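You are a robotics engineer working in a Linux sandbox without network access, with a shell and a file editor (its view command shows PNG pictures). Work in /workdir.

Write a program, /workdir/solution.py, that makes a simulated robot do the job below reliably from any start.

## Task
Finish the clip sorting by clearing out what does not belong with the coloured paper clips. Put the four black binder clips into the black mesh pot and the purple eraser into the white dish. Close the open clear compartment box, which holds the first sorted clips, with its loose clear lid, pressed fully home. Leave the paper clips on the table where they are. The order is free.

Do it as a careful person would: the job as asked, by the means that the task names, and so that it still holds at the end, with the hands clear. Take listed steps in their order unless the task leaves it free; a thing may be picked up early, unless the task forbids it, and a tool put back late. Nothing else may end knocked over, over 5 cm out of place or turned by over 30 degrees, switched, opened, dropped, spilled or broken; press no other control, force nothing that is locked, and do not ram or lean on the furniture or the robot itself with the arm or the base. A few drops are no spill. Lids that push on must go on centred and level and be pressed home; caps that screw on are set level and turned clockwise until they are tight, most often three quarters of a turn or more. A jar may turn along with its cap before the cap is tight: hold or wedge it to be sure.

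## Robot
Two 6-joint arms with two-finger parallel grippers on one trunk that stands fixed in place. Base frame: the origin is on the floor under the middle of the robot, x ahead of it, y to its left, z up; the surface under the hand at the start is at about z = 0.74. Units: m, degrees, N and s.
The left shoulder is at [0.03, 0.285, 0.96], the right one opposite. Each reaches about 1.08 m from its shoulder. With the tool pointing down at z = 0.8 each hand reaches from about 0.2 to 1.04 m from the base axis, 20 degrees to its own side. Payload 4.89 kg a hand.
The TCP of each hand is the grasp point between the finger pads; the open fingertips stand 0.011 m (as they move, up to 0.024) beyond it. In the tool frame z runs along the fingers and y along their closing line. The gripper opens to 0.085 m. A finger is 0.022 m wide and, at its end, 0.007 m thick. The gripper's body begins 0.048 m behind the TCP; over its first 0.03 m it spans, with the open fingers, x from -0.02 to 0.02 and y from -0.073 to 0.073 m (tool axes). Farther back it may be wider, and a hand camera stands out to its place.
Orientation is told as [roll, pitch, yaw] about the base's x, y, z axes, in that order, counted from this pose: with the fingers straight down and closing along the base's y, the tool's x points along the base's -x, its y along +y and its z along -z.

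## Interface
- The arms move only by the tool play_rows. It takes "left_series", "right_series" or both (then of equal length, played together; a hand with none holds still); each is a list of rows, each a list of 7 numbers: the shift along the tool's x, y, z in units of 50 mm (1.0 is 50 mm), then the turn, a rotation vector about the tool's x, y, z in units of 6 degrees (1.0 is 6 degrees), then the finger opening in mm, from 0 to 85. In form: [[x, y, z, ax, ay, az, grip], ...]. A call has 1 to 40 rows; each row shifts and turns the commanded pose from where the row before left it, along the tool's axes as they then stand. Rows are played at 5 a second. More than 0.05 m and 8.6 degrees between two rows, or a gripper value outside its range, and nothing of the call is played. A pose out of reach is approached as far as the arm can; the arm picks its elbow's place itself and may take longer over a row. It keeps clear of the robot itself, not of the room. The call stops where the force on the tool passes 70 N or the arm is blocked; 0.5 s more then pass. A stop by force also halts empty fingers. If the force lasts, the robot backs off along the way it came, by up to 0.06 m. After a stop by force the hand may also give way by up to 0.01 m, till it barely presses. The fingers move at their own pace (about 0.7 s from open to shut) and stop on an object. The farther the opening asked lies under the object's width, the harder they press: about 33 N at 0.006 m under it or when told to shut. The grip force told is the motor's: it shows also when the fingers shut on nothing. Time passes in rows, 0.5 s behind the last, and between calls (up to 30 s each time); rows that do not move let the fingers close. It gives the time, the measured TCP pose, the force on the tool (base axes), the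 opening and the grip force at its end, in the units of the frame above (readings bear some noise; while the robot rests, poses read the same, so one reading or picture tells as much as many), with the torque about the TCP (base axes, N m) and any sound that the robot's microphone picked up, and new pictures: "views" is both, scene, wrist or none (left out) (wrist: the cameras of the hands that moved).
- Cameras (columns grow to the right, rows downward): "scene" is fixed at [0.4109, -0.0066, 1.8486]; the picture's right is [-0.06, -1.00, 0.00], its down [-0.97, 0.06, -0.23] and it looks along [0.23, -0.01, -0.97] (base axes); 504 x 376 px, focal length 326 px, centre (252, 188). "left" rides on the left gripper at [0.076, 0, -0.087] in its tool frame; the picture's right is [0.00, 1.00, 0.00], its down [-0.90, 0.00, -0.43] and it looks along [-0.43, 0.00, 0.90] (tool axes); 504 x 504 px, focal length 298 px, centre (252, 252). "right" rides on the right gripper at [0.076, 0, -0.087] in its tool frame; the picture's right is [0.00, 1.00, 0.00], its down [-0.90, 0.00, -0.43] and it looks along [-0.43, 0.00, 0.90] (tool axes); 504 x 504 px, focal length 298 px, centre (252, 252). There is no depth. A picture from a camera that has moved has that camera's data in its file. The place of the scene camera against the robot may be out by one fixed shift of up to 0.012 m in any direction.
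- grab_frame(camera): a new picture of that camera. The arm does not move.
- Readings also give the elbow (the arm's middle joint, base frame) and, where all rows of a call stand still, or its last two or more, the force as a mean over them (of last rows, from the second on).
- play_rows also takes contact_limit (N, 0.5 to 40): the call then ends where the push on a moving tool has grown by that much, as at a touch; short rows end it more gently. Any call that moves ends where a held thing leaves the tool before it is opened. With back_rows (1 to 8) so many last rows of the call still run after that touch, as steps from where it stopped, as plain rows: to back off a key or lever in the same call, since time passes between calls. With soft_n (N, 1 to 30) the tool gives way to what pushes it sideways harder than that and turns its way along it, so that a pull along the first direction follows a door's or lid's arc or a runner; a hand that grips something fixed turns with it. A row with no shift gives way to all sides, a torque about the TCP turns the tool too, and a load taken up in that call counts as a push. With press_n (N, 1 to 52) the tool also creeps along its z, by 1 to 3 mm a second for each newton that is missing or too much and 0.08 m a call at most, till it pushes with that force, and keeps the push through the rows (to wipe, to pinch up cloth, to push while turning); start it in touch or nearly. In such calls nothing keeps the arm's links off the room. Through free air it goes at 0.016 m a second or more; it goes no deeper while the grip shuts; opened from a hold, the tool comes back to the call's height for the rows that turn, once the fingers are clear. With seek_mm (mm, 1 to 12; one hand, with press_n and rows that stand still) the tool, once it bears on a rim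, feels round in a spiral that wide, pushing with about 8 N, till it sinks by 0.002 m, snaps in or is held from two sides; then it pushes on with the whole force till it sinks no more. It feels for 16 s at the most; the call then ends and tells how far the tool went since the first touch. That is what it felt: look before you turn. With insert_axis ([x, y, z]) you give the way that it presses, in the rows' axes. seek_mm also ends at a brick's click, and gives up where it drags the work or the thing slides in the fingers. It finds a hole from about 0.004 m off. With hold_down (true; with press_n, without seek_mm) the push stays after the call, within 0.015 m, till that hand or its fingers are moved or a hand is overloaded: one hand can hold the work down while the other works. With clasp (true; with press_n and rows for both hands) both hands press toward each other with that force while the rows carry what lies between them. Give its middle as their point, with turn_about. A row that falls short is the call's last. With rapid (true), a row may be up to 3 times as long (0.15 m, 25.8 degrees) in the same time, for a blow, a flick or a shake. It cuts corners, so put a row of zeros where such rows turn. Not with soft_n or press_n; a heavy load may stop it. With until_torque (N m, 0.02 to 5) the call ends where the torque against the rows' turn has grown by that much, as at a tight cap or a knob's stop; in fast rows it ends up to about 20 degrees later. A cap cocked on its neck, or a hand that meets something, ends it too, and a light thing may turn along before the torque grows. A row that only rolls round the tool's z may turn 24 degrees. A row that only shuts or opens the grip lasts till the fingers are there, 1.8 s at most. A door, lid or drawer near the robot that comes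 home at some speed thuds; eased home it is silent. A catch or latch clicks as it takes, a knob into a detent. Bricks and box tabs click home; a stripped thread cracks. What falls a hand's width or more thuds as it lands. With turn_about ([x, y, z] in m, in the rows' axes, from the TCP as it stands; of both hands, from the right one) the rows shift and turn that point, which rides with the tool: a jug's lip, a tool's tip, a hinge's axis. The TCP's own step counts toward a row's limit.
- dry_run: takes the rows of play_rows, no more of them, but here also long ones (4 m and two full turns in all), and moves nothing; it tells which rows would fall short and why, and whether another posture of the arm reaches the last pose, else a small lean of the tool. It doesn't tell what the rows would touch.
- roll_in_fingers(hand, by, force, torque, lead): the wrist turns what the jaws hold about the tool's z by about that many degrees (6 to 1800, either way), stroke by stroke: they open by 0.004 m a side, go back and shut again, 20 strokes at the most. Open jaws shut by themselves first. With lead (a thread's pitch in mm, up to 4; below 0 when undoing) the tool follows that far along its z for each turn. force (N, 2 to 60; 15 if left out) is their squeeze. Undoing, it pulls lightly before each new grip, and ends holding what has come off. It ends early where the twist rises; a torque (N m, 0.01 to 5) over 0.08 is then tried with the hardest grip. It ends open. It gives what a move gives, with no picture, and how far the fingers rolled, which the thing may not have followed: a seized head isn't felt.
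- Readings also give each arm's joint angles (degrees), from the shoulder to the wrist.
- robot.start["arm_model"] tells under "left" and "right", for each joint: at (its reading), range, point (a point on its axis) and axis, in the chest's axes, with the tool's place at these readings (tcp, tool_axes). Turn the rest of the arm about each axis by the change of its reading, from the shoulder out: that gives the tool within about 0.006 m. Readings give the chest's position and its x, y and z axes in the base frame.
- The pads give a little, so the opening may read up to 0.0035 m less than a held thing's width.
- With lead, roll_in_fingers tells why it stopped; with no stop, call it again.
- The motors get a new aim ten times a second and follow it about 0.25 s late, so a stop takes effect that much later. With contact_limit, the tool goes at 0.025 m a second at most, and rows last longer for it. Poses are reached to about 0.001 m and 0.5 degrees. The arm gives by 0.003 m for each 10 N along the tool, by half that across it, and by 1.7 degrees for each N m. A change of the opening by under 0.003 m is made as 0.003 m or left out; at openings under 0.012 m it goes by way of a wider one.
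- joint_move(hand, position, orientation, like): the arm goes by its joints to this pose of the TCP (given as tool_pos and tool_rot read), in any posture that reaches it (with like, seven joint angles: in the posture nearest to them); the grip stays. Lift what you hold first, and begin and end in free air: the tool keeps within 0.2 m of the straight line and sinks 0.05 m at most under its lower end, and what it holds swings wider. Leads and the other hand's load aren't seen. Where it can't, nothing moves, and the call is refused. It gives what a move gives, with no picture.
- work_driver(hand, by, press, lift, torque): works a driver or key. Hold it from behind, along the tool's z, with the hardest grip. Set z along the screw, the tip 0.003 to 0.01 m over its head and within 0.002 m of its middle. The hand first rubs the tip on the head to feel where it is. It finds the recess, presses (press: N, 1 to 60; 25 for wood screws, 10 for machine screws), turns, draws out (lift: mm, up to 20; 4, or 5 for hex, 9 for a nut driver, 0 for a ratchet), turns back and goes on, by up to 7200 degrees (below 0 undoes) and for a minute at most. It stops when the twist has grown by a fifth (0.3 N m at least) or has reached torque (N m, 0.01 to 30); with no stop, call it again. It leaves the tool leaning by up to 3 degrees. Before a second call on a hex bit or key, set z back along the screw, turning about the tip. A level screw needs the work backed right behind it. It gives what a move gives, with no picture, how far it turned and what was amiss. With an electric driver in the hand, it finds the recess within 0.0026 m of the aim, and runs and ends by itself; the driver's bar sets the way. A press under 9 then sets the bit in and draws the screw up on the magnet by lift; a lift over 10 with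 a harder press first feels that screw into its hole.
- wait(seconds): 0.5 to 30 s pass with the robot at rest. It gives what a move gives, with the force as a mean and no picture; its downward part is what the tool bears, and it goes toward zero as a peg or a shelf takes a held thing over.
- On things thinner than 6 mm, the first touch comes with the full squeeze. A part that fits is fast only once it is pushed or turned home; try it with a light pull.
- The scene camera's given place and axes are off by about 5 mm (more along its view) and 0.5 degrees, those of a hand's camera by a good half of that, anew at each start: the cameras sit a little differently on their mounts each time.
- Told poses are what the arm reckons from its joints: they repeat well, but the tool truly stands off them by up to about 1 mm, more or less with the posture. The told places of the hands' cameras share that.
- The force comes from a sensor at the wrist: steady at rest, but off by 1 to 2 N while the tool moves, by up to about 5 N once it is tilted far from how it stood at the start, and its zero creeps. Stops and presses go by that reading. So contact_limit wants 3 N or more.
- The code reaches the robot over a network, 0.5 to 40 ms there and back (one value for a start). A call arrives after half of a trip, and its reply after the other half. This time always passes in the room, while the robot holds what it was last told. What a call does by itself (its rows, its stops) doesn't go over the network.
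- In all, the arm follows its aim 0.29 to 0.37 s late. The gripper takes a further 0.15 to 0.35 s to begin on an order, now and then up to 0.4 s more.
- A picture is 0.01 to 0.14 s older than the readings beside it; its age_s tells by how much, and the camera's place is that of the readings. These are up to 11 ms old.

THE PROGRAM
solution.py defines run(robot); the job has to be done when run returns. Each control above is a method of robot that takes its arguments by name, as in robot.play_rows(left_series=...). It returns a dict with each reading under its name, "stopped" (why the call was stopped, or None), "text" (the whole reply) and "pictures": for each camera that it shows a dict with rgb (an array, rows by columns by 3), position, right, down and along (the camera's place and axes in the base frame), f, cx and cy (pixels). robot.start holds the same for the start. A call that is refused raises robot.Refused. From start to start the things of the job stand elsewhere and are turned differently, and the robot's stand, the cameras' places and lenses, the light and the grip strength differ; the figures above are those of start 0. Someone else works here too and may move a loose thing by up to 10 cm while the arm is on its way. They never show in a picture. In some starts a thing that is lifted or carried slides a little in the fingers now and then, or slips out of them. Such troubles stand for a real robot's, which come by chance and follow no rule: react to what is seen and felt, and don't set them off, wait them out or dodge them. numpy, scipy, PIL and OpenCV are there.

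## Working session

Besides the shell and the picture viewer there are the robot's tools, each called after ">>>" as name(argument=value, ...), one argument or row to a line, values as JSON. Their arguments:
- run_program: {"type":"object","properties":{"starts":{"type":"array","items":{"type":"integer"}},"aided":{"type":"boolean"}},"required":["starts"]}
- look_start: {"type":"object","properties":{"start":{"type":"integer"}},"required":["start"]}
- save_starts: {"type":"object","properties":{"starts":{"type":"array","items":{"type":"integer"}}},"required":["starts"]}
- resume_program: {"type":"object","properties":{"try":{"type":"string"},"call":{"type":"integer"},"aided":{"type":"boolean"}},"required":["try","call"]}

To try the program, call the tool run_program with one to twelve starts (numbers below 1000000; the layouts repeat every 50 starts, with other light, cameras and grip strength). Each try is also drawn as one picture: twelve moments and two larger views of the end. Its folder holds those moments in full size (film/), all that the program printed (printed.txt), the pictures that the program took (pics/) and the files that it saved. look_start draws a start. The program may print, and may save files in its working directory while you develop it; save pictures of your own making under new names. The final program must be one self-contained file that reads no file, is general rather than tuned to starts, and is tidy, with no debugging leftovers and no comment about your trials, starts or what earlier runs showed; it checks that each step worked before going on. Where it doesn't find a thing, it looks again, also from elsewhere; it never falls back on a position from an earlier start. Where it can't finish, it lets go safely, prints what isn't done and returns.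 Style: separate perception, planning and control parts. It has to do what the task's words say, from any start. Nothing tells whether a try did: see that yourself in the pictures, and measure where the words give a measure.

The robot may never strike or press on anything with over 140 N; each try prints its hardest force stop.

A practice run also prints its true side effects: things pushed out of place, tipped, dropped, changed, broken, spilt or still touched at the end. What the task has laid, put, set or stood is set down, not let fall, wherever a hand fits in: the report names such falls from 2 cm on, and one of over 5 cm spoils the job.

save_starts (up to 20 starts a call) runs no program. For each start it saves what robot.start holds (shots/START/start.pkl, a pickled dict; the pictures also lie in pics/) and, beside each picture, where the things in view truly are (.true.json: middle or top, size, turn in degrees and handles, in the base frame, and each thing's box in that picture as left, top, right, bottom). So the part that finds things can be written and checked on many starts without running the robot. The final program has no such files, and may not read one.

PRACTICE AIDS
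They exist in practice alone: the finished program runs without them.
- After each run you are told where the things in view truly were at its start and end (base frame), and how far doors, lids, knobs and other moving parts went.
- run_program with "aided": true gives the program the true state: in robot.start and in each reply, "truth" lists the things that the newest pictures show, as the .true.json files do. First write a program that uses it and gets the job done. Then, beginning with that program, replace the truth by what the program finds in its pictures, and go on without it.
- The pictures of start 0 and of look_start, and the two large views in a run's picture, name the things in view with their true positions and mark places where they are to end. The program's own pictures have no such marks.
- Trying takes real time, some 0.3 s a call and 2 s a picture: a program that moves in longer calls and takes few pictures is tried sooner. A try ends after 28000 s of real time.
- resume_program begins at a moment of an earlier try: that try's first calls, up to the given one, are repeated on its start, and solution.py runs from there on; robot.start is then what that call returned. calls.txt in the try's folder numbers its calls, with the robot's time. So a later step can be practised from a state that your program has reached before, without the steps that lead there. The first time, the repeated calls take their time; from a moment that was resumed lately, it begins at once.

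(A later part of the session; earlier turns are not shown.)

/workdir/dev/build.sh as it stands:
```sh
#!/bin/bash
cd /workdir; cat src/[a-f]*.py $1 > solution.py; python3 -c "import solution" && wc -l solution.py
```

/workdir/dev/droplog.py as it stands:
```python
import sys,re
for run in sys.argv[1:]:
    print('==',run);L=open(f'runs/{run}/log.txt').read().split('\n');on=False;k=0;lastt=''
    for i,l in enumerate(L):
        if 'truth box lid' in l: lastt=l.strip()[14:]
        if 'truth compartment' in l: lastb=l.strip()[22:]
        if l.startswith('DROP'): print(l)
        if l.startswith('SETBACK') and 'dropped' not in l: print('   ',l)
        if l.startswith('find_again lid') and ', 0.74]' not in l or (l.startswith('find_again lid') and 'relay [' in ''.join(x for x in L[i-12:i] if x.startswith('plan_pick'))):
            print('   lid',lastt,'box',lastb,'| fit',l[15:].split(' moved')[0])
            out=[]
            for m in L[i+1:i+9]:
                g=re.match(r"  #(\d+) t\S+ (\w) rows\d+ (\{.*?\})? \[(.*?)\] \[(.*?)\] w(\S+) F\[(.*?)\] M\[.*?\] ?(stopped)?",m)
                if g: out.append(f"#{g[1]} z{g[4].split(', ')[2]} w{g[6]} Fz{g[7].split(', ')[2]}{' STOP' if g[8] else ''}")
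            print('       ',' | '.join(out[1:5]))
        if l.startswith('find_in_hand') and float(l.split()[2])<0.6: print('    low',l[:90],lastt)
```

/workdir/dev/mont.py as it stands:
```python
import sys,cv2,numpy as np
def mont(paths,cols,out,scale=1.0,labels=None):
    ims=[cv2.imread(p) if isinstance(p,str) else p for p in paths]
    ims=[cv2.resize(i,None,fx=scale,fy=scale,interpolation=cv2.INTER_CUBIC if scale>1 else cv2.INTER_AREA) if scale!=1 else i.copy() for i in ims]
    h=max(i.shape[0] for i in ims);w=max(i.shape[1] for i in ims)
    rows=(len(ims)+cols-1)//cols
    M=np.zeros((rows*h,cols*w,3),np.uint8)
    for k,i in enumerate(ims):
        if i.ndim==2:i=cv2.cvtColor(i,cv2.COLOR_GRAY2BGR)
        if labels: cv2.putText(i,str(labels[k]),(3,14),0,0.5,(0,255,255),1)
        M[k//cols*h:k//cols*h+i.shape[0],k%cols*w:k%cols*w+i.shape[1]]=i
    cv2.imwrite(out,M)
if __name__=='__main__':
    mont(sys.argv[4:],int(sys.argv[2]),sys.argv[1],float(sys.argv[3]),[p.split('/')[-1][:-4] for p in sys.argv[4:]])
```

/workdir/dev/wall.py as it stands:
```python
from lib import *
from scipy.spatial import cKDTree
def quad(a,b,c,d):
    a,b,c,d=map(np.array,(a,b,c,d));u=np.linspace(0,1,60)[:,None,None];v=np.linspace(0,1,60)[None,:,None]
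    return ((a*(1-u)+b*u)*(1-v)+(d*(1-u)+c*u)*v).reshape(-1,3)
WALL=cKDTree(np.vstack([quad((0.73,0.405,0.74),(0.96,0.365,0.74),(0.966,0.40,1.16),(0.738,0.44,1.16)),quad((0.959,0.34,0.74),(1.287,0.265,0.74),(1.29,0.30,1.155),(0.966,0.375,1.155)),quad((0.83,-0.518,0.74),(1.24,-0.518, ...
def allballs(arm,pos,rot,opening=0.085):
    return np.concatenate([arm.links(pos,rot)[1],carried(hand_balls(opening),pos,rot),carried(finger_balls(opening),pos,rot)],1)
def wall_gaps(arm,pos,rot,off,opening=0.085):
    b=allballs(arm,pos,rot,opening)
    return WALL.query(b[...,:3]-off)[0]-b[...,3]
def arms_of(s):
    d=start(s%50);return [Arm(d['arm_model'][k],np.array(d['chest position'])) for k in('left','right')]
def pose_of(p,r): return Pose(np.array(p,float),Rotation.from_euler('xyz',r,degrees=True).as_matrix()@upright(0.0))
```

>>> run_program(
  starts=[71,105],
  aided=true,
)

```text
start 71: the program ran to its end; ended at 1143 s after 536 calls; force stops 0; side effects: clip box/cap is still touched; picture: runs/023_start71/film.png
truly, at the start (base frame, m): compartment box middle [0.49, 0.103, 0.75], turned -90.0 degrees; binder clip middle [0.872, -0.105, 0.748], turned 112.0 degrees; pen pot middle [0.687, -0.138, 0.789], turned 104.0 degrees; binder clip middle [0.819, -0.027, 0.748], turned -122.0 degrees; binder clip middle [0.878, 0.204, 0.748], turned -43.0 degrees; binder clip middle [0.655, 0.021, 0.748], turned -69.0 degrees; eraser middle [0.732, 0.241, 0.746], turned -17.0 degrees; weighing dish middle [0.915, -0.2, 0.752], turned 145.0 degrees; box lid middle [0.54, -0.06, 0.743], turned -90.0 degrees; paper clip middle [0.503, 0.131, 0.743], turned -90.0 degrees; power key middle [0.718, -0.245, 0.757], slid to -0.0 (shut 0.0, open 0.002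); paper clip middle [0.477, 0.131, 0.743], turned -90.0 degrees
truly, at the end (base frame, m): compartment box middle [0.488, 0.103, 0.75], turned -89.0 degrees; binder clip middle [0.872, -0.105, 0.748], turned 112.0 degrees; pen pot middle [0.687, -0.138, 0.789], turned 104.0 degrees; binder clip middle [0.819, -0.027, 0.748], turned -122.0 degrees; binder clip middle [0.878, 0.204, 0.748], turned -43.0 degrees; binder clip middle [0.655, 0.021, 0.748], turned -69.0 degrees; eraser middle [0.732, 0.241, 0.746], turned -17.0 degrees; weighing dish middle [0.915, -0.2, 0.752], turned 145.0 degrees; box lid middle [0.54, -0.017, 0.788], turned -86.0 degrees; paper clip middle [0.503, 0.07, 0.743], turned -89.0 degrees; paper clip middle [0.475, 0.069, 0.743], turned -89.0 degrees; power key middle [0.718, -0.245, 0.757], slid to -0.0 (shut 0.0, open 0.002); counting scale middle [0.76, -0.285, 0.751], turned -90.0 degrees; tare key middle [0.718, -0.325, 0.757], slid to -0.0 (shut 0.0, open 0.002)
truly, parts that move: power key slides from 0 (shut) to 2 (open) mm: -0 at the start, -0 to -0 on the way, -0 at the end; blue-edged board turns from 4 (shut) to -50 (open) degrees: 0 at the start, 0 to 0 on the way, 0 at the end; tare key slides from 0 (shut) to 2 (open) mm: -0 at the start, -0 to -0 on the way, -0 at the end
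Looking again, since dropped.
Looking again, since dropped.
Looking again, since the lid slipped from the fingers.
Looking again, since dropped.
Looking again, since dropped.
Looking again, since dropped.
Looking again, since dropped.
Looking again, since dropped.

start 105: the program ran to its end; ended at 1112 s after 523 calls; force stops 0; side effects: clip box/cap is still touched; picture: runs/023_start105/film.png
truly, at the start (base frame, m): compartment box middle [0.49, 0.053, 0.75], turned -90.0 degrees; binder clip middle [0.907, -0.124, 0.748], turned -42.0 degrees; pen pot middle [0.494, -0.271, 0.789], turned 116.0 degrees; binder clip middle [0.806, -0.081, 0.748], turned 123.0 degrees; binder clip middle [0.85, 0.18, 0.748], turned -149.0 degrees; binder clip middle [0.613, -0.03, 0.748], turned 21.0 degrees; eraser middle [0.724, -0.094, 0.746], turned -2.0 degrees; weighing dish middle [1.042, -0.246, 0.752], turned 127.0 degrees; paper clip middle [0.503, 0.08, 0.743], turned -90.0 degrees; paper clip middle [0.477, 0.081, 0.743], turned -90.0 degrees; paper clip middle [0.503, 0.019, 0.743], turned -90.0 degrees; paper clip middle [0.477, 0.019, 0.743], turned -90.0 degrees; box lid middle [0.54, -0.11, 0.743], turned -90.0 degrees; tare key middle [0.718, -0.375, 0.757], slid to -0.0 (shut 0.0, open 0.002); power key middle [0.718, -0.295, 0.757], slid to -0.0 (shut 0.0, open 0.002)
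truly, at the end (base frame, m): compartment box middle [0.49, 0.053, 0.75], turned -90.0 degrees; binder clip middle [0.907, -0.124, 0.748], turned -42.0 degrees; pen pot middle [0.494, -0.271, 0.789], turned 116.0 degrees; binder clip middle [0.806, -0.081, 0.748], turned 123.0 degrees; binder clip middle [0.85, 0.18, 0.748], turned -149.0 degrees; binder clip middle [0.613, -0.03, 0.748], turned 20.0 degrees; eraser middle [0.724, -0.094, 0.746], turned -2.0 degrees; weighing dish middle [1.042, -0.246, 0.752], turned 127.0 degrees; box lid middle [0.503, -0.079, 0.788], turned -95.0 degrees; paper clip middle [0.504, 0.019, 0.743], turned -90.0 degrees; paper clip middle [0.476, 0.019, 0.743], turned -90.0 degrees; paper clip middle [0.504, 0.08, 0.743], turned -88.0 degrees; paper clip middle [0.477, 0.08, 0.743], turned -90.0 degrees; power key middle [0.718, -0.295, 0.757], slid to -0.0 (shut 0.0, open 0.002); counting scale middle [0.76, -0.335, 0.751], turned -90.0 degrees; tare key middle [0.718, -0.375, 0.757], slid to -0.0 (shut 0.0, open 0.002)
truly, parts that move: tare key slides from 0 (shut) to 2 (open) mm: -0 at the start, -0 to -0 on the way, -0 at the end; power key slides from 0 (shut) to 2 (open) mm: -0 at the start, -0 to -0 on the way, -0 at the end; blue-edged board turns from 4 (shut) to -50 (open) degrees: 0 at the start, 0 to 0 on the way, 0 at the end
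Looking again, since dropped.
Looking again, since dropped.
Looking again, since dropped.
Looking again, since dropped.
Looking again, since dropped.
Looking again, since dropped.
Looking again, since dropped.
Looking again, since dropped.
```

```bash
cd /workdir; python3 dev/droplog.py 023_start71 023_start105 | cut -c1-150
```

```text
== 023_start71
DROP 0.001 0.008
   lid [0.5, 0.097, 0.763] -90.0 6 box [0.49, 0.103, 0.75] -90.0 0 | fit 0.81 [0.4985, 0.0967, 0.7596] [-89.8, 1.1, -5.5]
        #90 z0.8064 w0.0752 Fz-0.4 | #91 z0.7784 w0.0752 Fz-0.1 | #92 z0.7786 w0.0589 Fz0.0 | #93 z0.8242 w0.0589 Fz-0.5
DROP 0.004 0.004
   lid [0.493, 0.096, 0.764] -90.0 6 box [0.489, 0.103, 0.75] -90.0 0 | fit 0.89 [0.493, 0.0956, 0.7599] [89.7, -1.8, 2.8]
        #151 z0.7789 w0.0752 Fz0.3 | #152 z0.7791 w0.0589 Fz1.1 | #153 z0.8247 w0.0589 Fz-0.4
    SETBACK the lid slipped from the fingers
DROP 0.008 0.001
   lid [0.488, 0.091, 0.764] -90.0 6 box [0.489, 0.103, 0.75] -89.0 0 | fit 0.77 [0.4878, 0.0906, 0.7591] [90.2, -1.1, -0.3]
        #283 z0.7764 w0.0749 Fz0.5 | #284 z0.7768 w0.0593 Fz0.3 | #285 z0.8205 w0.0593 Fz-0.9
DROP 0.03 0.006
   lid [0.503, 0.069, 0.762] -89.0 7 box [0.489, 0.103, 0.75] -89.0 0 | fit 0.80 [0.5021, 0.0684, 0.7583] [-89.2, 2.4, -6.0]
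        #341 z0.7761 w0.0752 Fz-0.1 | #342 z0.7763 w0.0589 Fz0.0 | #343 z0.8208 w0.0589 Fz-0.6
DROP 0.0 0.0
   lid [0.488, 0.101, 0.764] -88.0 0 box [0.489, 0.103, 0.75] -89.0 0 | fit 0.80 [0.4874, 0.1001, 0.7584] [92.7, 1.5, 0.2]
        #400 z0.7769 w0.0749 Fz-0.3 | #401 z0.7769 w0.0589 Fz-0.3 | #402 z0.8222 w0.0589 Fz-0.8
DROP 0.002 0.015
   lid [0.504, 0.097, 0.763] -88.0 7 box [0.489, 0.103, 0.75] -89.0 0 | fit 0.80 [0.5021, 0.0974, 0.7591] [-88.0, 1.5, -6.0]
        #459 z0.8055 w0.0749 Fz0.1 | #460 z0.7771 w0.0749 Fz0.4 | #461 z0.7772 w0.0589 Fz0.2 | #462 z0.8224 w0.0589 Fz-0.4
DROP 0.015 -0.005
   lid [0.473, 0.078, 0.762] -86.0 7 box [0.488, 0.103, 0.75] -89.0 0 | fit 0.83 [0.4737, 0.0772, 0.759] [-86.5, 2.9, 7.1]
        #521 z0.7766 w0.0749 Fz0.5 | #522 z0.7767 w0.0589 Fz0.5 | #523 z0.821 w0.0589 Fz-0.7
== 023_start105
DROP 0.001 0.008
   lid [0.506, 0.053, 0.763] -87.0 7 box [0.49, 0.053, 0.75] -90.0 0 | fit 0.81 [0.5066, 0.0514, 0.7593] [92.8, 3.0, 5.0]
        #91 z0.7772 w0.0749 Fz0.5 | #92 z0.7772 w0.0588 Fz0.3 | #93 z0.8221 w0.0588 Fz-0.3
DROP 0.004 0.004
   lid [0.493, 0.046, 0.764] -91.0 6 box [0.49, 0.053, 0.75] -90.0 0 | fit 0.81 [0.4918, 0.046, 0.7612] [-90.6, 0.9, -2.0]
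        #149 z0.8074 w0.0752 Fz0.8 | #150 z0.7785 w0.0752 Fz0.3 | #151 z0.7787 w0.0588 Fz1.0 | #152 z0.8233 w0.0588 Fz-0.2
DROP 0.0 -0.009
   lid [0.479, 0.057, 0.763] -86.0 7 box [0.489, 0.053, 0.75] -90.0 0 | fit 0.89 [0.478, 0.0562, 0.7607] [94.1, 3.2, -5.9]
        #209 z0.7791 w0.0749 Fz0.7 | #210 z0.7792 w0.0588 Fz1.1 | #211 z0.8241 w0.0588 Fz-0.4
DROP 0.008 0.001
   lid [0.489, 0.042, 0.762] -91.0 3 box [0.49, 0.053, 0.75] -91.0 0 | fit 0.79 [0.488, 0.0423, 0.7574] [89.1, 0.1, -0.4]
        #269 z0.7757 w0.0749 Fz0.9 | #270 z0.776 w0.0588 Fz1.7 | #271 z0.8213 w0.0588 Fz-1.1
DROP 0.03 0.006
   lid [0.499, 0.011, 0.762] -93.0 7 box [0.49, 0.053, 0.75] -91.0 0 | fit 0.89 [0.5003, 0.0107, 0.7597] [-93.3, 3.8, -6.0]
        #329 z0.7775 w0.0749 Fz0.6 | #330 z0.778 w0.0588 Fz1.7 | #331 z0.8221 w0.0588 Fz0.3
DROP 0.0 0.0
   lid [0.483, 0.05, 0.761] -91.0 5 box [0.49, 0.053, 0.75] -90.0 0 | fit 0.78 [0.482, 0.0505, 0.7587] [89.0, 1.0, -6.0]
        #387 z0.8053 w0.0749 Fz0.3 | #388 z0.7775 w0.0749 Fz0.3 | #389 z0.7776 w0.0588 Fz0.1 | #390 z0.823 w0.0588 Fz-0.2
DROP 0.002 0.015
   lid [0.53, 0.045, 0.755] -97.0 26 box [0.49, 0.053, 0.75] -90.0 0 | fit 0.78 [0.5293, 0.0444, 0.7532] [-97.0, -1.1, -25.3]
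        #448 z0.7713 w0.0749 Fz2.6 STOP | #449 z0.7729 w0.0749 Fz0.9 | #450 z0.7731 w0.0592 Fz1.0 | #451 z0.8178 w0.0592 Fz0.4
DROP 0.015 -0.005
   lid [0.479, 0.034, 0.763] -88.0 6 box [0.49, 0.053, 0.75] -90.0 0 | fit 0.81 [0.4795, 0.0334, 0.7609] [91.3, -2.6, -6.4]
        #508 z0.7785 w0.0749 Fz1.3 | #509 z0.7786 w0.0588 Fz1.3 | #510 z0.8229 w0.0588 Fz0.3
```

```bash
cd /workdir; dev/build.sh dev/trace.py
```

```text
1702 solution.py
```

>>> run_program(
  starts=[100,101,102,103,104,106,107,108,109,110,111,112],
  aided=true,
)

```text
start 100: the program ran to its end; ended at 433 s after 183 calls; force stops 0; side effects: none; picture: runs/024_start100/film.png
truly, at the start (base frame, m): compartment box middle [0.49, 0.103, 0.75], turned -90.0 degrees; binder clip middle [0.849, -0.104, 0.748], turned -92.0 degrees; pen pot middle [0.61, -0.233, 0.789], turned 86.0 degrees; binder clip middle [0.769, -0.009, 0.748], turned -139.0 degrees; binder clip middle [0.81, 0.26, 0.748], turned -178.0 degrees; binder clip middle [0.662, 0.024, 0.748], turned -162.0 degrees; eraser middle [1.001, 0.213, 0.746], turned -164.0 degrees; weighing dish middle [0.994, -0.27, 0.752], turned -13.0 degrees; power key middle [0.718, -0.245, 0.757], slid to -0.0 (shut 0.0, open 0.002); tare key middle [0.718, -0.325, 0.757], slid to -0.0 (shut 0.0, open 0.002); paper clip middle [0.503, 0.13, 0.743], turned -90.0 degrees; counting scale middle [0.76, -0.285, 0.751], turned -90.0 degrees; paper clip middle [0.477, 0.131, 0.743], turned -90.0 degrees; paper clip middle [0.503, 0.069, 0.743], turned -90.0 degrees; paper clip middle [0.477, 0.069, 0.743], turned -90.0 degrees; pick-up magnet middle [0.75, -0.51, 0.77], turned -90.0 degrees
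truly, at the end (base frame, m): compartment box middle [0.494, 0.098, 0.75], turned -90.0 degrees; binder clip middle [0.616, -0.232, 0.752], turned -100.0 degrees; pen pot middle [0.61, -0.233, 0.789], turned 86.0 degrees; binder clip middle [0.611, -0.244, 0.766], turned -155.0 degrees; binder clip middle [0.61, -0.242, 0.803], turned 157.0 degrees; binder clip middle [0.621, -0.239, 0.756], turned 165.0 degrees; eraser middle [0.994, -0.27, 0.763], turned 158.0 degrees; weighing dish middle [0.994, -0.27, 0.752], turned -13.0 degrees
truly, parts that move: power key slides from 0 (shut) to 2 (open) mm: -0 at the start, -0 to -0 on the way, -0 at the end; tare key slides from 0 (shut) to 2 (open) mm: -0 at the start, -0 to -0 on the way, -0 at the end; blue-edged board turns from 4 (shut) to -50 (open) degrees: 0 at the start, 0 to 0 on the way, 0 at the end; wide cable flap turns from 0 (shut) to 100 (open) degrees: -0 at the start, -0 to -0 on the way, -0 at the end; narrow cable flap turns from 0 (shut) to 100 (open) degrees: -0 at the start, -0 to -0 on the way, -0 at the end
The job is done.

start 101: the program did not end by itself; ended at 66 s after 38 calls; force stops 0; side effects: none; picture: runs/024_start101/film.png
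truly, at the start (base frame, m): compartment box middle [0.49, 0.103, 0.75], turned -90.0 degrees; binder clip middle [0.89, -0.09, 0.748], turned -90.0 degrees; pen pot middle [0.64, -0.151, 0.789], turned -93.0 degrees; binder clip middle [0.742, -0.05, 0.748], turned -157.0 degrees; binder clip middle [0.791, 0.225, 0.748], turned -111.0 degrees; binder clip middle [0.662, -0.005, 0.748], turned 123.0 degrees; eraser middle [0.722, 0.258, 0.746], turned 79.0 degrees; weighing dish middle [0.902, -0.257, 0.752], turned 8.0 degrees; paper clip middle [0.503, 0.13, 0.743], turned -90.0 degrees; box lid middle [0.54, -0.06, 0.743], turned -90.0 degrees; paper clip middle [0.477, 0.131, 0.743], turned -90.0 degrees; power key middle [0.718, -0.245, 0.757], slid to -0.0 (shut 0.0, open 0.002)
truly, at the end (base frame, m): compartment box middle [0.49, 0.103, 0.75], turned -90.0 degrees; binder clip middle [0.89, -0.09, 0.748], turned -90.0 degrees; pen pot middle [0.64, -0.151, 0.789], turned -93.0 degrees; binder clip middle [0.742, -0.05, 0.748], turned -157.0 degrees; binder clip middle [0.791, 0.225, 0.748], turned -111.0 degrees; binder clip middle [0.662, -0.005, 0.748], turned 123.0 degrees; eraser middle [0.722, 0.258, 0.746], turned 79.0 degrees; weighing dish middle [0.902, -0.257, 0.752], turned 8.0 degrees; box lid middle [0.54, -0.06, 0.743], turned -90.0 degrees; paper clip middle [0.477, 0.069, 0.743], turned -90.0 degrees; paper clip middle [0.503, 0.069, 0.743], turned -90.0 degrees; power key middle [0.718, -0.245, 0.757], slid to -0.0 (shut 0.0, open 0.002); paper clip middle [0.477, 0.131, 0.743], turned -90.0 degrees
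truly, parts that move: power key slides from 0 (shut) to 2 (open) mm: -0 at the start, -0 to -0 on the way, -0 at the end; blue-edged board turns from 4 (shut) to -50 (open) degrees: 0 at the start, 0 to 0 on the way, 0 at the end; tare key slides from 0 (shut) to 2 (open) mm: -0 at the start, -0 to -0 on the way, -0 at the end

start 102: the program ran to its end; ended at 439 s after 182 calls; force stops 0; side effects: none; picture: runs/024_start102/film.png
truly, at the start (base frame, m): compartment box middle [0.54, 0.153, 0.75], turned -90.0 degrees; binder clip middle [0.954, -0.061, 0.748], turned -88.0 degrees; pen pot middle [0.608, -0.289, 0.789], turned -137.0 degrees; binder clip middle [0.864, 0.002, 0.748], turned -118.0 degrees; binder clip middle [0.897, 0.265, 0.748], turned 143.0 degrees; binder clip middle [0.643, 0.077, 0.748], turned -134.0 degrees; eraser middle [0.992, 0.286, 0.746], turned 32.0 degrees; weighing dish middle [1.099, -0.218, 0.752], turned -102.0 degrees; tare key middle [0.768, -0.275, 0.757], slid to -0.0 (shut 0.0, open 0.002); paper clip middle [0.553, 0.18, 0.743], turned -90.0 degrees; box lid middle [0.59, -0.01, 0.743], turned -90.0 degrees; power key middle [0.768, -0.195, 0.757], slid to -0.0 (shut 0.0, open 0.002); paper clip middle [0.527, 0.18, 0.743], turned -90.0 degrees
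truly, at the end (base frame, m): compartment box middle [0.545, 0.149, 0.75], turned -90.0 degrees; binder clip middle [0.615, -0.289, 0.753], turned 66.0 degrees; pen pot middle [0.607, -0.289, 0.789], turned -136.0 degrees; binder clip middle [0.606, -0.313, 0.76], turned 117.0 degrees; binder clip middle [0.6, -0.287, 0.78], turned -105.0 degrees; binder clip middle [0.607, -0.29, 0.752], turned -168.0 degrees; eraser middle [1.1, -0.218, 0.761], turned -89.0 degrees; weighing dish middle [1.099, -0.218, 0.752], turned -102.0 degrees
truly, parts that move: tare key slides from 0 (shut) to 2 (open) mm: -0 at the start, -0 to -0 on the way, -0 at the end; power key slides from 0 (shut) to 2 (open) mm: -0 at the start, -0 to -0 on the way, -0 at the end; blue-edged board turns from 4 (shut) to -50 (open) degrees: 0 at the start, 0 to 0 on the way, 0 at the end; wide cable flap turns from 0 (shut) to 100 (open) degrees: -0 at the start, -0 to -0 on the way, -0 at the end
The job is done.

start 103: the program ran to its end; ended at 642 s after 258 calls; force stops 0; side effects: none; picture: runs/024_start103/film.png
truly, at the start (base frame, m): compartment box middle [0.49, 0.103, 0.75], turned -90.0 degrees; binder clip middle [0.888, -0.13, 0.748], turned 175.0 degrees; pen pot middle [0.599, -0.269, 0.789], turned 65.0 degrees; binder clip middle [0.811, 0.005, 0.748], turned 0.0 degrees; binder clip middle [0.868, 0.246, 0.748], turned -46.0 degrees; binder clip middle [0.68, 0.058, 0.748], turned 16.0 degrees; eraser middle [0.987, 0.199, 0.746], turned 142.0 degrees; weighing dish middle [0.796, -0.115, 0.752], turned -123.0 degrees; power key middle [0.718, -0.245, 0.757], slid to -0.0 (shut 0.0, open 0.002); tare key middle [0.718, -0.325, 0.757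], slid to -0.0 (shut 0.0, open 0.002); box lid middle [0.54, -0.06, 0.743], turned -90.0 degrees; paper clip middle [0.503, 0.13, 0.743], turned -90.0 degrees; paper clip middle [0.477, 0.131, 0.743], turned -90.0 degrees; counting scale middle [0.76, -0.285, 0.751], turned -90.0 degrees; paper clip middle [0.503, 0.069, 0.743], turned -90.0 degrees; paper clip middle [0.477, 0.069, 0.743], turned -90.0 degrees
truly, at the end (base frame, m): compartment box middle [0.495, 0.098, 0.75], turned -90.0 degrees; binder clip middle [0.613, -0.274, 0.765], turned -173.0 degrees; pen pot middle [0.601, -0.273, 0.789], turned 64.0 degrees; binder clip middle [0.593, -0.271, 0.768], turned -89.0 degrees; binder clip middle [0.606, -0.286, 0.775], turned -83.0 degrees; binder clip middle [0.609, -0.268, 0.752], turned -12.0 degrees; eraser middle [0.797, -0.114, 0.761], turned 73.0 degrees; weighing dish middle [0.798, -0.114, 0.752], turned -119.0 degrees
truly, parts that move: power key slides from 0 (shut) to 2 (open) mm: -0 at the start, -0 to -0 on the way, -0 at the end; tare key slides from 0 (shut) to 2 (open) mm: -0 at the start, -0 to -0 on the way, -0 at the end; blue-edged board turns from 4 (shut) to -50 (open) degrees: 0 at the start, 0 to 0 on the way, 0 at the end; wide cable flap turns from 0 (shut) to 100 (open) degrees: -0 at the start, -0 to -0 on the way, -0 at the end
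Looking again, since the lid slipped from the fingers.
Looking again, since the fingers missed the binder clip.
The job is done.

start 104: the program ran to its end; ended at 408 s after 170 calls; force stops 0; side effects: none; picture: runs/024_start104/film.png
truly, at the start (base frame, m): compartment box middle [0.54, 0.103, 0.75], turned -90.0 degrees; binder clip middle [0.942, -0.17, 0.748], turned 172.0 degrees; pen pot middle [0.575, -0.204, 0.789], turned 106.0 degrees; binder clip middle [0.826, -0.016, 0.748], turned 78.0 degrees; binder clip middle [0.922, 0.145, 0.748], turned -91.0 degrees; binder clip middle [0.669, 0.011, 0.748], turned -47.0 degrees; eraser middle [0.807, 0.122, 0.746], turned 78.0 degrees; weighing dish middle [1.029, -0.299, 0.752], turned -157.0 degrees; paper clip middle [0.553, 0.13, 0.743], turned -90.0 degrees; paper clip middle [0.527, 0.13, 0.743], turned -90.0 degrees; paper clip middle [0.553, 0.069, 0.743], turned -90.0 degrees; paper clip middle [0.527, 0.069, 0.743], turned -90.0 degrees; tare key middle [0.768, -0.325, 0.757], slid to -0.0 (shut 0.0, open 0.002); power key middle [0.768, -0.245, 0.757], slid to -0.0 (shut 0.0, open 0.002); counting scale middle [0.81, -0.285, 0.751], turned -90.0 degrees; box lid middle [0.59, -0.06, 0.743], turned -90.0 degrees
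truly, at the end (base frame, m): compartment box middle [0.544, 0.097, 0.75], turned -90.0 degrees; binder clip middle [0.579, -0.194, 0.764], turned 160.0 degrees; pen pot middle [0.576, -0.2, 0.789], turned 104.0 degrees; binder clip middle [0.573, -0.208, 0.761], turned 56.0 degrees; binder clip middle [0.58, -0.195, 0.77], turned -112.0 degrees; binder clip middle [0.575, -0.201, 0.752], turned -66.0 degrees; eraser middle [1.031, -0.3, 0.761], turned -28.0 degrees; weighing dish middle [1.03, -0.299, 0.752], turned -157.0 degrees
truly, parts that move: tare key slides from 0 (shut) to 2 (open) mm: -0 at the start, -0 to -0 on the way, -0 at the end; power key slides from 0 (shut) to 2 (open) mm: -0 at the start, -0 to -0 on the way, -0 at the end
The job is done.

start 106: the program ran to its end; ended at 427 s after 172 calls; force stops 0; side effects: none; picture: runs/024_start106/film.png
truly, at the start (base frame, m): compartment box middle [0.34, 0.053, 0.75], turned -90.0 degrees; binder clip middle [0.727, -0.156, 0.748], turned 111.0 degrees; pen pot middle [0.58, -0.18, 0.789], turned 142.0 degrees; binder clip middle [0.65, -0.06, 0.748], turned -60.0 degrees; binder clip middle [0.655, 0.152, 0.748], turned 122.0 degrees; binder clip middle [0.556, -0.018, 0.748], turned 36.0 degrees; eraser middle [0.791, 0.188, 0.746], turned -38.0 degrees; weighing dish middle [0.92, -0.192, 0.752], turned -108.0 degrees; power key middle [0.568, -0.295, 0.757], slid to -0.0 (shut 0.0, open 0.002); counting scale middle [0.61, -0.335, 0.751], turned -90.0 degrees; tare key middle [0.568, -0.375, 0.757], slid to -0.0 (shut 0.0, open 0.002); paper clip middle [0.753, -0.083, 0.741], turned 1.0 degrees; paper clip middle [0.737, -0.062, 0.741], turned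 -140.0 degrees; short cardboard screen middle [0.888, -0.546, 0.935], turned -90.0 degrees; paper clip middle [0.755, -0.06, 0.741], turned 133.0 degrees; paper clip middle [0.784, -0.077, 0.741], turned 80.0 degrees
truly, at the end (base frame, m): compartment box middle [0.346, 0.048, 0.75], turned -90.0 degrees; binder clip middle [0.58, -0.175, 0.764], turned 139.0 degrees; pen pot middle [0.58, -0.182, 0.789], turned 142.0 degrees; binder clip middle [0.584, -0.181, 0.752], turned -72.0 degrees; binder clip middle [0.57, -0.184, 0.773], turned 154.0 degrees; binder clip middle [0.589, -0.175, 0.757], turned 25.0 degrees; eraser middle [0.918, -0.192, 0.762], turned -60.0 degrees; weighing dish middle [0.92, -0.191, 0.752], turned -108.0 degrees
truly, parts that move: power key slides from 0 (shut) to 2 (open) mm: -0 at the start, -0 to -0 on the way, -0 at the end; tare key slides from 0 (shut) to 2 (open) mm: -0 at the start, -0 to -0 on the way, -0 at the end; blue-edged board turns from 4 (shut) to -50 (open) degrees: 0 at the start, 0 to 0 on the way, 0 at the end; wide cable flap turns from 0 (shut) to 100 (open) degrees: -0 at the start, -0 to -0 on the way, -0 at the end; narrow cable flap turns from 0 (shut) to 100 (open) degrees: -0 at the start, -0 to -0 on the way, -0 at the end
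The job is done.

start 107: the program ran to its end; ended at 820 s after 359 calls; force stops 0; side effects: none; picture: runs/024_start107/film.png
truly, at the start (base frame, m): compartment box middle [0.44, 0.103, 0.75], turned -90.0 degrees; binder clip middle [0.826, -0.116, 0.748], turned 76.0 degrees; pen pot middle [0.532, -0.344, 0.789], turned -12.0 degrees; binder clip middle [0.75, -0.01, 0.748], turned -60.0 degrees; binder clip middle [0.778, 0.22, 0.748], turned 6.0 degrees; binder clip middle [0.668, 0.019, 0.748], turned 86.0 degrees; eraser middle [0.928, 0.18, 0.746], turned 155.0 degrees; weighing dish middle [0.954, -0.203, 0.752], turned -134.0 degrees; paper clip middle [0.453, 0.131, 0.743], turned -90.0 degrees; paper clip middle [0.427, 0.131, 0.743], turned -90.0 degrees; paper clip middle [0.453, 0.069, 0.743], turned -90.0 degrees; power key middle [0.668, -0.245, 0.757], slid to -0.0 (shut 0.0, open 0.002); paper clip middle [0.427, 0.069, 0.743], turned -90.0 degrees; box lid middle [0.49, -0.06, 0.743], turned -90.0 degrees; tare key middle [0.668, -0.325, 0.757], slid to -0.0 (shut 0.0, open 0.002); counting scale middle [0.71, -0.285, 0.751], turned -90.0 degrees
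truly, at the end (base frame, m): compartment box middle [0.446, 0.097, 0.75], turned -90.0 degrees; binder clip middle [0.528, -0.338, 0.752], turned 54.0 degrees; pen pot middle [0.532, -0.342, 0.789], turned -9.0 degrees; binder clip middle [0.526, -0.343, 0.761], turned -74.0 degrees; binder clip middle [0.538, -0.331, 0.773], turned -165.0 degrees; binder clip middle [0.528, -0.349, 0.769], turned 49.0 degrees; eraser middle [0.954, -0.203, 0.762], turned -173.0 degrees; weighing dish middle [0.954, -0.203, 0.752], turned -134.0 degrees
truly, parts that move: power key slides from 0 (shut) to 2 (open) mm: -0 at the start, -0 to -0 on the way, -0 at the end; tare key slides from 0 (shut) to 2 (open) mm: -0 at the start, -0 to -0 on the way, -0 at the end; blue-edged board turns from 4 (shut) to -50 (open) degrees: 0 at the start, 0 to 0 on the way, 0 at the end; wide cable flap turns from 0 (shut) to 100 (open) degrees: -0 at the start, -0 to -0 on the way, -0 at the end
Looking again, since the lid slipped from the fingers.
Looking again, since the lid slipped from the fingers.
Looking again, since the binder clip slipped from the fingers.
Looking again, since the eraser slipped from the fingers.
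The job is done.

start 108: the program ran to its end; ended at 478 s after 185 calls; force stops 0; side effects: none; picture: runs/024_start108/film.png
truly, at the start (base frame, m): compartment box middle [0.49, 0.103, 0.75], turned -90.0 degrees; binder clip middle [0.85, -0.122, 0.748], turned 92.0 degrees; pen pot middle [0.55, -0.31, 0.789], turned 148.0 degrees; binder clip middle [0.751, -0.039, 0.748], turned 28.0 degrees; binder clip middle [0.792, 0.221, 0.748], turned 93.0 degrees; binder clip middle [0.644, -0.011, 0.748], turned 175.0 degrees; eraser middle [0.899, 0.25, 0.746], turned -102.0 degrees; weighing dish middle [1.05, -0.299, 0.752], turned -52.0 degrees; paper clip middle [0.503, 0.13, 0.743], turned -90.0 degrees; power key middle [0.718, -0.245, 0.757], slid to -0.0 (shut 0.0, open 0.002); paper clip middle [0.477, 0.131, 0.743], turned -90.0 degrees; paper clip middle [0.503, 0.069, 0.743], turned -90.0 degrees; tare key middle [0.718, -0.325, 0.757], slid to -0.0 (shut 0.0, open 0.002); paper clip middle [0.477, 0.069, 0.743], turned -90.0 degrees; counting scale middle [0.76, -0.285, 0.751], turned -90.0 degrees; box lid middle [0.54, -0.06, 0.743], turned -90.0 degrees
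truly, at the end (base frame, m): compartment box middle [0.496, 0.097, 0.75], turned -90.0 degrees; binder clip middle [0.552, -0.322, 0.77], turned 89.0 degrees; pen pot middle [0.554, -0.312, 0.789], turned 155.0 degrees; binder clip middle [0.552, -0.318, 0.762], turned 22.0 degrees; binder clip middle [0.55, -0.316, 0.778], turned 141.0 degrees; binder clip middle [0.552, -0.316, 0.752], turned 159.0 degrees; eraser middle [1.051, -0.299, 0.761], turned 167.0 degrees; weighing dish middle [1.05, -0.299, 0.752], turned -52.0 degrees
truly, parts that move: power key slides from 0 (shut) to 2 (open) mm: -0 at the start, -0 to -0 on the way, -0 at the end; tare key slides from 0 (shut) to 2 (open) mm: -0 at the start, -0 to -0 on the way, -0 at the end; blue-edged board turns from 4 (shut) to -50 (open) degrees: 0 at the start, 0 to 0 on the way, 0 at the end; wide cable flap turns from 0 (shut) to 100 (open) degrees: -0 at the start, -0 to -0 on the way, -0 at the end
The job is done.

start 109: the program ran to its end; ended at 428 s after 182 calls; force stops 0; side effects: none; picture: runs/024_start109/film.png
truly, at the start (base frame, m): compartment box middle [0.54, 0.153, 0.75], turned -90.0 degrees; binder clip middle [0.957, -0.03, 0.748], turned -69.0 degrees; pen pot middle [0.557, -0.179, 0.789], turned -143.0 degrees; binder clip middle [0.801, 0.028, 0.748], turned -66.0 degrees; binder clip middle [0.901, 0.238, 0.748], turned 167.0 degrees; binder clip middle [0.752, 0.099, 0.748], turned 44.0 degrees; eraser middle [0.81, 0.313, 0.746], turned 175.0 degrees; weighing dish middle [1.068, -0.168, 0.752], turned -74.0 degrees; power key middle [0.768, -0.195, 0.757], slid to -0.0 (shut 0.0, open 0.002); tare key middle [0.768, -0.275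, 0.757], slid to -0.0 (shut 0.0, open 0.002); box lid middle [0.59, -0.01, 0.743], turned -90.0 degrees; counting scale middle [0.81, -0.235, 0.751], turned -90.0 degrees; paper clip middle [0.527, 0.18, 0.743], turned -90.0 degrees; paper clip middle [0.527, 0.119, 0.743], turned -90.0 degrees; pick-up magnet middle [0.8, -0.46, 0.77], turned -90.0 degrees
truly, at the end (base frame, m): compartment box middle [0.545, 0.149, 0.75], turned -90.0 degrees; binder clip middle [0.568, -0.174, 0.761], turned -69.0 degrees; pen pot middle [0.559, -0.181, 0.789], turned -141.0 degrees; binder clip middle [0.557, -0.176, 0.752], turned -74.0 degrees; binder clip middle [0.564, -0.175, 0.774], turned 134.0 degrees; binder clip middle [0.565, -0.183, 0.757], turned 24.0 degrees; eraser middle [1.07, -0.168, 0.761], turned -165.0 degrees; weighing dish middle [1.069, -0.168, 0.752], turned -74.0 degrees
truly, parts that move: power key slides from 0 (shut) to 2 (open) mm: -0 at the start, -0 to -0 on the way, -0 at the end; tare key slides from 0 (shut) to 2 (open) mm: -0 at the start, -0 to -0 on the way, -0 at the end; blue-edged board turns from 4 (shut) to -50 (open) degrees: 0 at the start, 0 to 0 on the way, 0 at the end
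The job is done.

start 110: the program ran to its end; ended at 524 s after 215 calls; force stops 0; side effects: none; picture: runs/024_start110/film.png
truly, at the start (base frame, m): compartment box middle [0.49, 0.103, 0.75], turned -90.0 degrees; binder clip middle [0.882, -0.069, 0.748], turned 145.0 degrees; pen pot middle [0.541, -0.285, 0.789], turned -130.0 degrees; binder clip middle [0.785, -0.027, 0.748], turned -31.0 degrees; binder clip middle [0.865, 0.248, 0.748], turned -2.0 degrees; binder clip middle [0.699, 0.041, 0.748], turned 34.0 degrees; eraser middle [0.784, 0.269, 0.746], turned 72.0 degrees; weighing dish middle [1.078, -0.227, 0.752], turned 0.0 degrees; power key middle [0.718, -0.245, 0.757], slid to -0.0 (shut 0.0, open 0.002); tare key middle [0.718, -0.325, 0.757], slid to -0.0 (shut 0.0, open 0.002); counting scale middle [0.76, -0.285, 0.751], turned -90.0 degrees; box lid middle [0.54, -0.06, 0.743], turned -90.0 degrees; pick-up magnet middle [0.75, -0.51, 0.77], turned -90.0 degrees; paper clip middle [0.503, 0.13, 0.743], turned -90.0 degrees; paper clip middle [0.477, 0.131, 0.743], turned -90.0 degrees; paper clip middle [0.503, 0.069, 0.743], turned -90.0 degrees
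truly, at the end (base frame, m): compartment box middle [0.496, 0.097, 0.75], turned -90.0 degrees; binder clip middle [0.54, -0.282, 0.763], turned 143.0 degrees; pen pot middle [0.54, -0.287, 0.789], turned -134.0 degrees; binder clip middle [0.541, -0.285, 0.752], turned -58.0 degrees; binder clip middle [0.546, -0.281, 0.773], turned -40.0 degrees; binder clip middle [0.547, -0.287, 0.758], turned 37.0 degrees; eraser middle [1.079, -0.226, 0.761], turned 7.0 degrees; weighing dish middle [1.077, -0.227, 0.752], turned 1.0 degrees
truly, parts that move: power key slides from 0 (shut) to 2 (open) mm: -0 at the start, -0 to -0 on the way, -0 at the end; tare key slides from 0 (shut) to 2 (open) mm: -0 at the start, -0 to -0 on the way, -0 at the end; wide cable flap turns from 0 (shut) to 100 (open) degrees: -0 at the start, -0 to -0 on the way, -0 at the end; blue-edged board turns from 4 (shut) to -50 (open) degrees: 0 at the start, 0 to 0 on the way, 0 at the end; narrow cable flap turns from 0 (shut) to 100 (open) degrees: -0 at the start, -0 to -0 on the way, -0 at the end
Looking again, since the binder clip slipped from the fingers.
The job is done.

start 111: the program ran to its end; ended at 744 s after 315 calls; force stops 0; side effects: none; picture: runs/024_start111/film.png
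truly, at the start (base frame, m): compartment box middle [0.49, 0.103, 0.75], turned -90.0 degrees; binder clip middle [0.89, -0.09, 0.748], turned -90.0 degrees; pen pot middle [0.575, -0.258, 0.789], turned -128.0 degrees; binder clip middle [0.767, -0.063, 0.748], turned -35.0 degrees; binder clip middle [0.86, 0.197, 0.748], turned -78.0 degrees; binder clip middle [0.571, 0.033, 0.748], turned -19.0 degrees; eraser middle [0.791, 0.156, 0.746], turned -104.0 degrees; weighing dish middle [1.043, -0.238, 0.752], turned -142.0 degrees; tare key middle [0.718, -0.325, 0.757], slid to -0.0 (shut 0.0, open 0.002); power key middle [0.718, -0.245, 0.757], slid to -0.0 (shut 0.0, open 0.002); counting scale middle [0.76, -0.285, 0.751], turned -90.0 degrees; paper clip middle [0.503, 0.13, 0.743], turned -90.0 degrees; paper clip middle [0.477, 0.131, 0.743], turned -90.0 degrees; pick-up magnet middle [0.75, -0.51, 0.77], turned -90.0 degrees; paper clip middle [0.503, 0.069, 0.743], turned -90.0 degrees; paper clip middle [0.477, 0.069, 0.743], turned -90.0 degrees
truly, at the end (base frame, m): compartment box middle [0.486, 0.107, 0.75], turned -93.0 degrees; binder clip middle [0.59, -0.253, 0.761], turned -128.0 degrees; pen pot middle [0.574, -0.259, 0.789], turned -128.0 degrees; binder clip middle [0.578, -0.256, 0.752], turned -53.0 degrees; binder clip middle [0.59, -0.269, 0.769], turned -71.0 degrees; binder clip middle [0.57, -0.253, 0.763], turned -59.0 degrees; eraser middle [1.047, -0.239, 0.761], turned -172.0 degrees; weighing dish middle [1.046, -0.238, 0.752], turned -142.0 degrees
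truly, parts that move: tare key slides from 0 (shut) to 2 (open) mm: -0 at the start, -0 to -0 on the way, -0 at the end; power key slides from 0 (shut) to 2 (open) mm: -0 at the start, -0 to -0 on the way, -0 at the end; blue-edged board turns from 4 (shut) to -50 (open) degrees: 0 at the start, 0 to 0 on the way, 0 at the end
Looking again, since the lid slipped from the fingers.
Looking again, since the binder clip slipped from the fingers.
Looking again, since the eraser slipped from the fingers.
The job is done.

start 112: the program ran to its end; ended at 409 s after 173 calls; force stops 0; side effects: none; picture: runs/024_start112/film.png
truly, at the start (base frame, m): compartment box middle [0.34, 0.053, 0.75], turned -90.0 degrees; binder clip middle [0.762, -0.111, 0.748], turned -83.0 degrees; pen pot middle [0.522, -0.183, 0.789], turned -103.0 degrees; binder clip middle [0.672, -0.055, 0.748], turned -121.0 degrees; binder clip middle [0.677, 0.197, 0.748], turned 30.0 degrees; binder clip middle [0.416, -0.03, 0.748], turned 87.0 degrees; eraser middle [0.605, 0.116, 0.746], turned 133.0 degrees; weighing dish middle [0.921, -0.088, 0.752], turned -134.0 degrees; counting scale middle [0.61, -0.335, 0.751], turned -90.0 degrees; power key middle [0.568, -0.295, 0.757], slid to -0.0 (shut 0.0, open 0.002); tare key middle [0.568, -0.375, 0.757], slid to -0.0 (shut 0.0, open 0.002); short cardboard screen middle [0.888, -0.546, 0.935], turned -90.0 degrees; computer mouse middle [0.8, -0.498, 0.763], turned -82.0 degrees; pick-up magnet middle [0.6, -0.56, 0.77], turned -90.0 degrees; outer white lead middle [0.718, 0.355, 0.743]; inner white lead middle [0.708, 0.377, 0.743]
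truly, at the end (base frame, m): compartment box middle [0.345, 0.047, 0.75], turned -90.0 degrees; binder clip middle [0.533, -0.189, 0.762], turned -109.0 degrees; pen pot middle [0.523, -0.183, 0.789], turned -103.0 degrees; binder clip middle [0.519, -0.193, 0.755], turned -120.0 degrees; binder clip middle [0.536, -0.196, 0.765], turned 180.0 degrees; binder clip middle [0.517, -0.176, 0.752], turned 127.0 degrees; eraser middle [0.922, -0.09, 0.762], turned 69.0 degrees; weighing dish middle [0.921, -0.09, 0.752], turned -134.0 degrees
truly, parts that move: power key slides from 0 (shut) to 2 (open) mm: -0 at the start, -0 to -0 on the way, -0 at the end; tare key slides from 0 (shut) to 2 (open) mm: -0 at the start, -0 to -0 on the way, -0 at the end; blue-edged board turns from 4 (shut) to -50 (open) degrees: 0 at the start, 0 to 0 on the way, 0 at the end
The job is done.
```

```bash
cd /workdir; python3 dev/summ.py 024
```

```text
100 p89 d99 b93 e96 l91 c95 c95 c92 c91 | lid  | lastclip [(0.93, 0.05, 0.61)] | close l94 b96 c83 p78 e95 d96 none0 | hand 0.46 | tries 1 press 1 | slid 1.7 | wall 0.061
Traceback (most recent call last):
  File "/workdir/dev/summ.py", line 6, in <module>
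    first=re.findall(r"    (\w+(?: clip)?) (\d\.\d+)",stocks[0]);out.append(' '.join(f"{n[0] if n!='binder clip' else 'c'}{v[2:]}" for n,v in first))
                                                      ~~~~~~^^^
IndexError: list index out of range
```

```bash
cd /workdir; cat runs/024_start101/printed.txt; echo ---; tail -8 runs/024_start101/log.txt | cut -c1-250; tail -3 runs/024_start101/calls.txt; ls -la --time-style=full-iso runs/024_start101 | head -20; ls runs/024_start101/pics | tail -3; free -m; nproc; dmesg 2>/dev/null | tail -5
```

```text
---
  #36 pic right
  #37 t65.5 r rows16  [0.4305, -0.16, 1.0797] [0.2, 0.1, 0.1] w0.0852 F[0.5, 0.2, -0.3] M[-0.02, 0.07, -0.01]  
  #38 pic right
mount_error [0.0033, -0.0034, 0.0003, 0.0047, 0.0003, 0.0033] 4.5s
search pot [([0.64, -0.15], 0.9)] 1.0s
search dish [([0.9, -0.26], 1.0), ([0.77, -0.72], 0.61)] 0.6s
search box [([0.49, 0.1], 0.93), ([0.49, 0.07], 0.69), ([0.49, 0.13], 0.63)] 5.1s
eraser_lies_in False 0.0s
36 61.6 s grab_frame
37 65.5 s play_rows
38 65.5 s grab_frame
total 1484
drwxr-xr-x  4 agent agent    4096 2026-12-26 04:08:13.109213831 +0000 .
drwxr-xr-x 78 agent agent    4096 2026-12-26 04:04:32.061205752 +0000 ..
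-rw-r--r--  1 agent agent     760 1970-01-01 00:00:00.000000000 +0000 calls.txt
drwxr-xr-x  2 agent agent    4096 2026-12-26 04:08:12.641213814 +0000 film
-rw-r--r--  1 agent agent 1411168 1970-01-01 00:00:00.000000000 +0000 film.png
-rw-r--r--  1 agent agent    3067 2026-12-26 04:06:23.757209835 +0000 log.txt
drwxr-xr-x  2 agent agent    4096 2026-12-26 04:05:02.684300445 +0000 pics
-rw-r--r--  1 agent agent       0 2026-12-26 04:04:13.618110080 +0000 printed.txt
-rw-r--r--  1 agent agent   81407 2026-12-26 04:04:13.253545852 +0000 solution.py
044_right.png
046_right.json
046_right.png
               total        used        free      shared  buff/cache   available
Mem:            3984         355        3353          13         498        3629
Swap:              0           0           0
2
```

```bash
cd /workdir; cat dev/t17.py; cat dev/lib.py; sed -n 1,200p dev/wall.py | head -40
```

```text
# candidate dataset for clips from surveys
from looks import *
from t7 import calibrated,STARTS
def surveys_of(run):
    L=looks(run);out=[];cur=[]
    for l in L:
        if not l['fits'] and l['get']().tool.pos[2]>0.95: cur.append(l)
        else: cur=[]
        if len(cur)==16: out.append(cur);cur=[]
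    return out
def cands(views,T,clips):
    others=[t for t in T if t.shape in(POT,DISH,ERASER)]
    views=[v.without(*others) for v in views]
    found=[best_rest(CLIP,xy,yaws,views) for xy,yaws in likely_spots(CLIP,views,np.s_[:,:],14)]
    out=[]
    for f in found:
        d=min([f.distance(c) for c in clips]+[1])
        if f.score>0.45 and (d<0.008 or d>0.04): out.append((d<0.008,f.pose,f.score,showing(views,CLIP,f.pose)))
    return out
def crop(v,pose):
    # keep only what is needed
    return dict(cam=v.camera,clear=v.clear.astype(np.float16),**{k:getattr(v,k).astype(np.float16) for k in('colourless','black','wiry')})
if __name__=='__main__':
  D=[]
  for s in STARTS:
    T=true_things(s);D+=[(f'9_{s}',ok,(p.pos,p.rot),sc,[(v.path,v.camera.pose.pos,v.camera.pose.rot,v.opening) for v in V]) for ok,p,sc,V in cands(calibrated(s),T,[t for t in T if t.shape is CLIP])]
  for s in (0,3):
    T=true_things(s)
    for k,S in enumerate(surveys_of(f'runs/010_start{s}')[:6]):
        if s==0 and k==1: continue
        D+=[(f'10_{s}_{k}',ok,(p.pos,p.rot),sc,[(v.path,v.camera.pose.pos,v.camera.pose.rot,v.opening) for v in V]) for ok,p,sc,V in cands([l['get']() for l in S],T,[t for t in T if t.shape is CLIP and k==0])]
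  pickle.dump(D,open('/tmp/cands.pkl','wb'));print(len(D),sum(d[1] for d in D))
import sys,glob,time; sys.path.insert(0,'/workdir/dev')
from common import *
from mont import mont
exec(''.join(open(f).read() for f in sorted(glob.glob('/workdir/src/*.py')) if f.split('/')[-1][0] in 'abcd'))
CAM_AXES=Rotation.from_matrix(np.column_stack([[0,1,0],[-0.902,0,-0.432],[-0.432,0,0.902]])).as_matrix()
def view_of(path,opening=0.085):
    p=loadpic(path)
    R=Rotation.from_matrix(np.column_stack([p['right'],p['down'],p['along']])).as_matrix()@CAM_AXES.T
    v=View(p,Pose(p['position']-R@CAMERA_IN_TOOL,R),opening);v.path=path
    return v
def thing_of(t):
    c=np.array(t['centre']);y=np.radians(t.get('yaw',0));n=t['name']
    if n=='binder clip':
        y+=np.pi/2;return Thing(CLIP,CLIP.lying(c[:2]-0.016*np.array([np.cos(y),np.sin(y)]),y))
    sh={'eraser':ERASER,'pen pot':POT,'weighing dish':DISH,'compartment box':BOX,'box lid':LID}.get(n)
    if sh is BOX: c=c+0.003*np.array([np.cos(y),np.sin(y),0])
    return Thing(sh,sh.lying(c[:2],y)) if sh else None
def true_things(s):
    T=[x for x in map(thing_of,truth(s%50)) if x]
    if not any(t.shape is LID for t in T): T.append(Thing(LID,LID.lying(np.array([0.54,-0.06])+offset(s%50)[:2],np.pi/2)))
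    return T
def draw(v,things,k=2):
    im=cv2.resize(v.rgb[...,::-1],None,fx=k,fy=k,interpolation=cv2.INTER_CUBIC)
    for t in things:
        for c in t.shape.cues:
            uv=((v.camera.project(t.pose.apply(c.points))+0.5)*k-0.5)*8
            if c.solid: cv2.polylines(im,[cv2.convexHull(np.int32(uv))],True,(0,255,0),1,cv2.LINE_AA,3)
            else: cv2.polylines(im,list(np.int32(uv).reshape(-1,2,2)),False,(255,0,0),1,cv2.LINE_AA,3)
    return im
def zoom(v,t,r=0.07,n=400,others=(),bare=False):
    c=t.points.mean(0);uv=v.camera.project(c);h=v.camera.scale(c)*r;k=n/(2*h)
    im=cv2.warpAffine(v.rgb,np.array([[1/k,0,uv[0]-h],[0,1/k,uv[1]-h]]),(n,n),flags=cv2.INTER_CUBIC|cv2.WARP_INVERSE_MAP)[...,::-1].copy()
    for q in (() if bare else (t,*others)):
        for c in q.shape.cues:
            p=(v.camera.project(q.pose.apply(c.points))-uv+h)*k*8
            if c.solid: cv2.polylines(im,[cv2.convexHull(np.int32(p))],True,(0,255,0),1,cv2.LINE_AA,3)
            else: cv2.polylines(im,list(np.int32(p).reshape(-1,2,2)),False,(255,0,0),1,cv2.LINE_AA,3)
    return im
def u8(a,k=255): return (np.asarray(a)*k).clip(0,255).astype(np.uint8)
from lib import *
from scipy.spatial import cKDTree
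def quad(a,b,c,d):
    a,b,c,d=map(np.array,(a,b,c,d));u=np.linspace(0,1,60)[:,None,None];v=np.linspace(0,1,60)[None,:,None]
    return ((a*(1-u)+b*u)*(1-v)+(d*(1-u)+c*u)*v).reshape(-1,3)
WALL=cKDTree(np.vstack([quad((0.73,0.405,0.74),(0.96,0.365,0.74),(0.966,0.40,1.16),(0.738,0.44,1.16)),quad((0.959,0.34,0.74),(1.287,0.265,0.74),(1.29,0.30,1.155),(0.966,0.375,1.155)),quad((0.83,-0.518,0.74),(1.24,-0.518,0.74),(1.24,-0.515,1.13),(0.83,-0.515,1.13)),quad((0.83,-0.518,0.74),(0.83,-0.76,0.74),(0.83,-0.76,1.13),(0.83,-0.515,1.13))]))
def allballs(arm,pos,rot,opening=0.085):
    return np.concatenate([arm.links(pos,rot)[1],carried(hand_balls(opening),pos,rot),carried(finger_balls(opening),pos,rot)],1)
def wall_gaps(arm,pos,rot,off,opening=0.085):
    b=allballs(arm,pos,rot,opening)
    return WALL.query(b[...,:3]-off)[0]-b[...,3]
def arms_of(s):
    d=start(s%50);return [Arm(d['arm_model'][k],np.array(d['chest position'])) for k in('left','right')]
def pose_of(p,r): return Pose(np.array(p,float),Rotation.from_euler('xyz',r,degrees=True).as_matrix()@upright(0.0))
```

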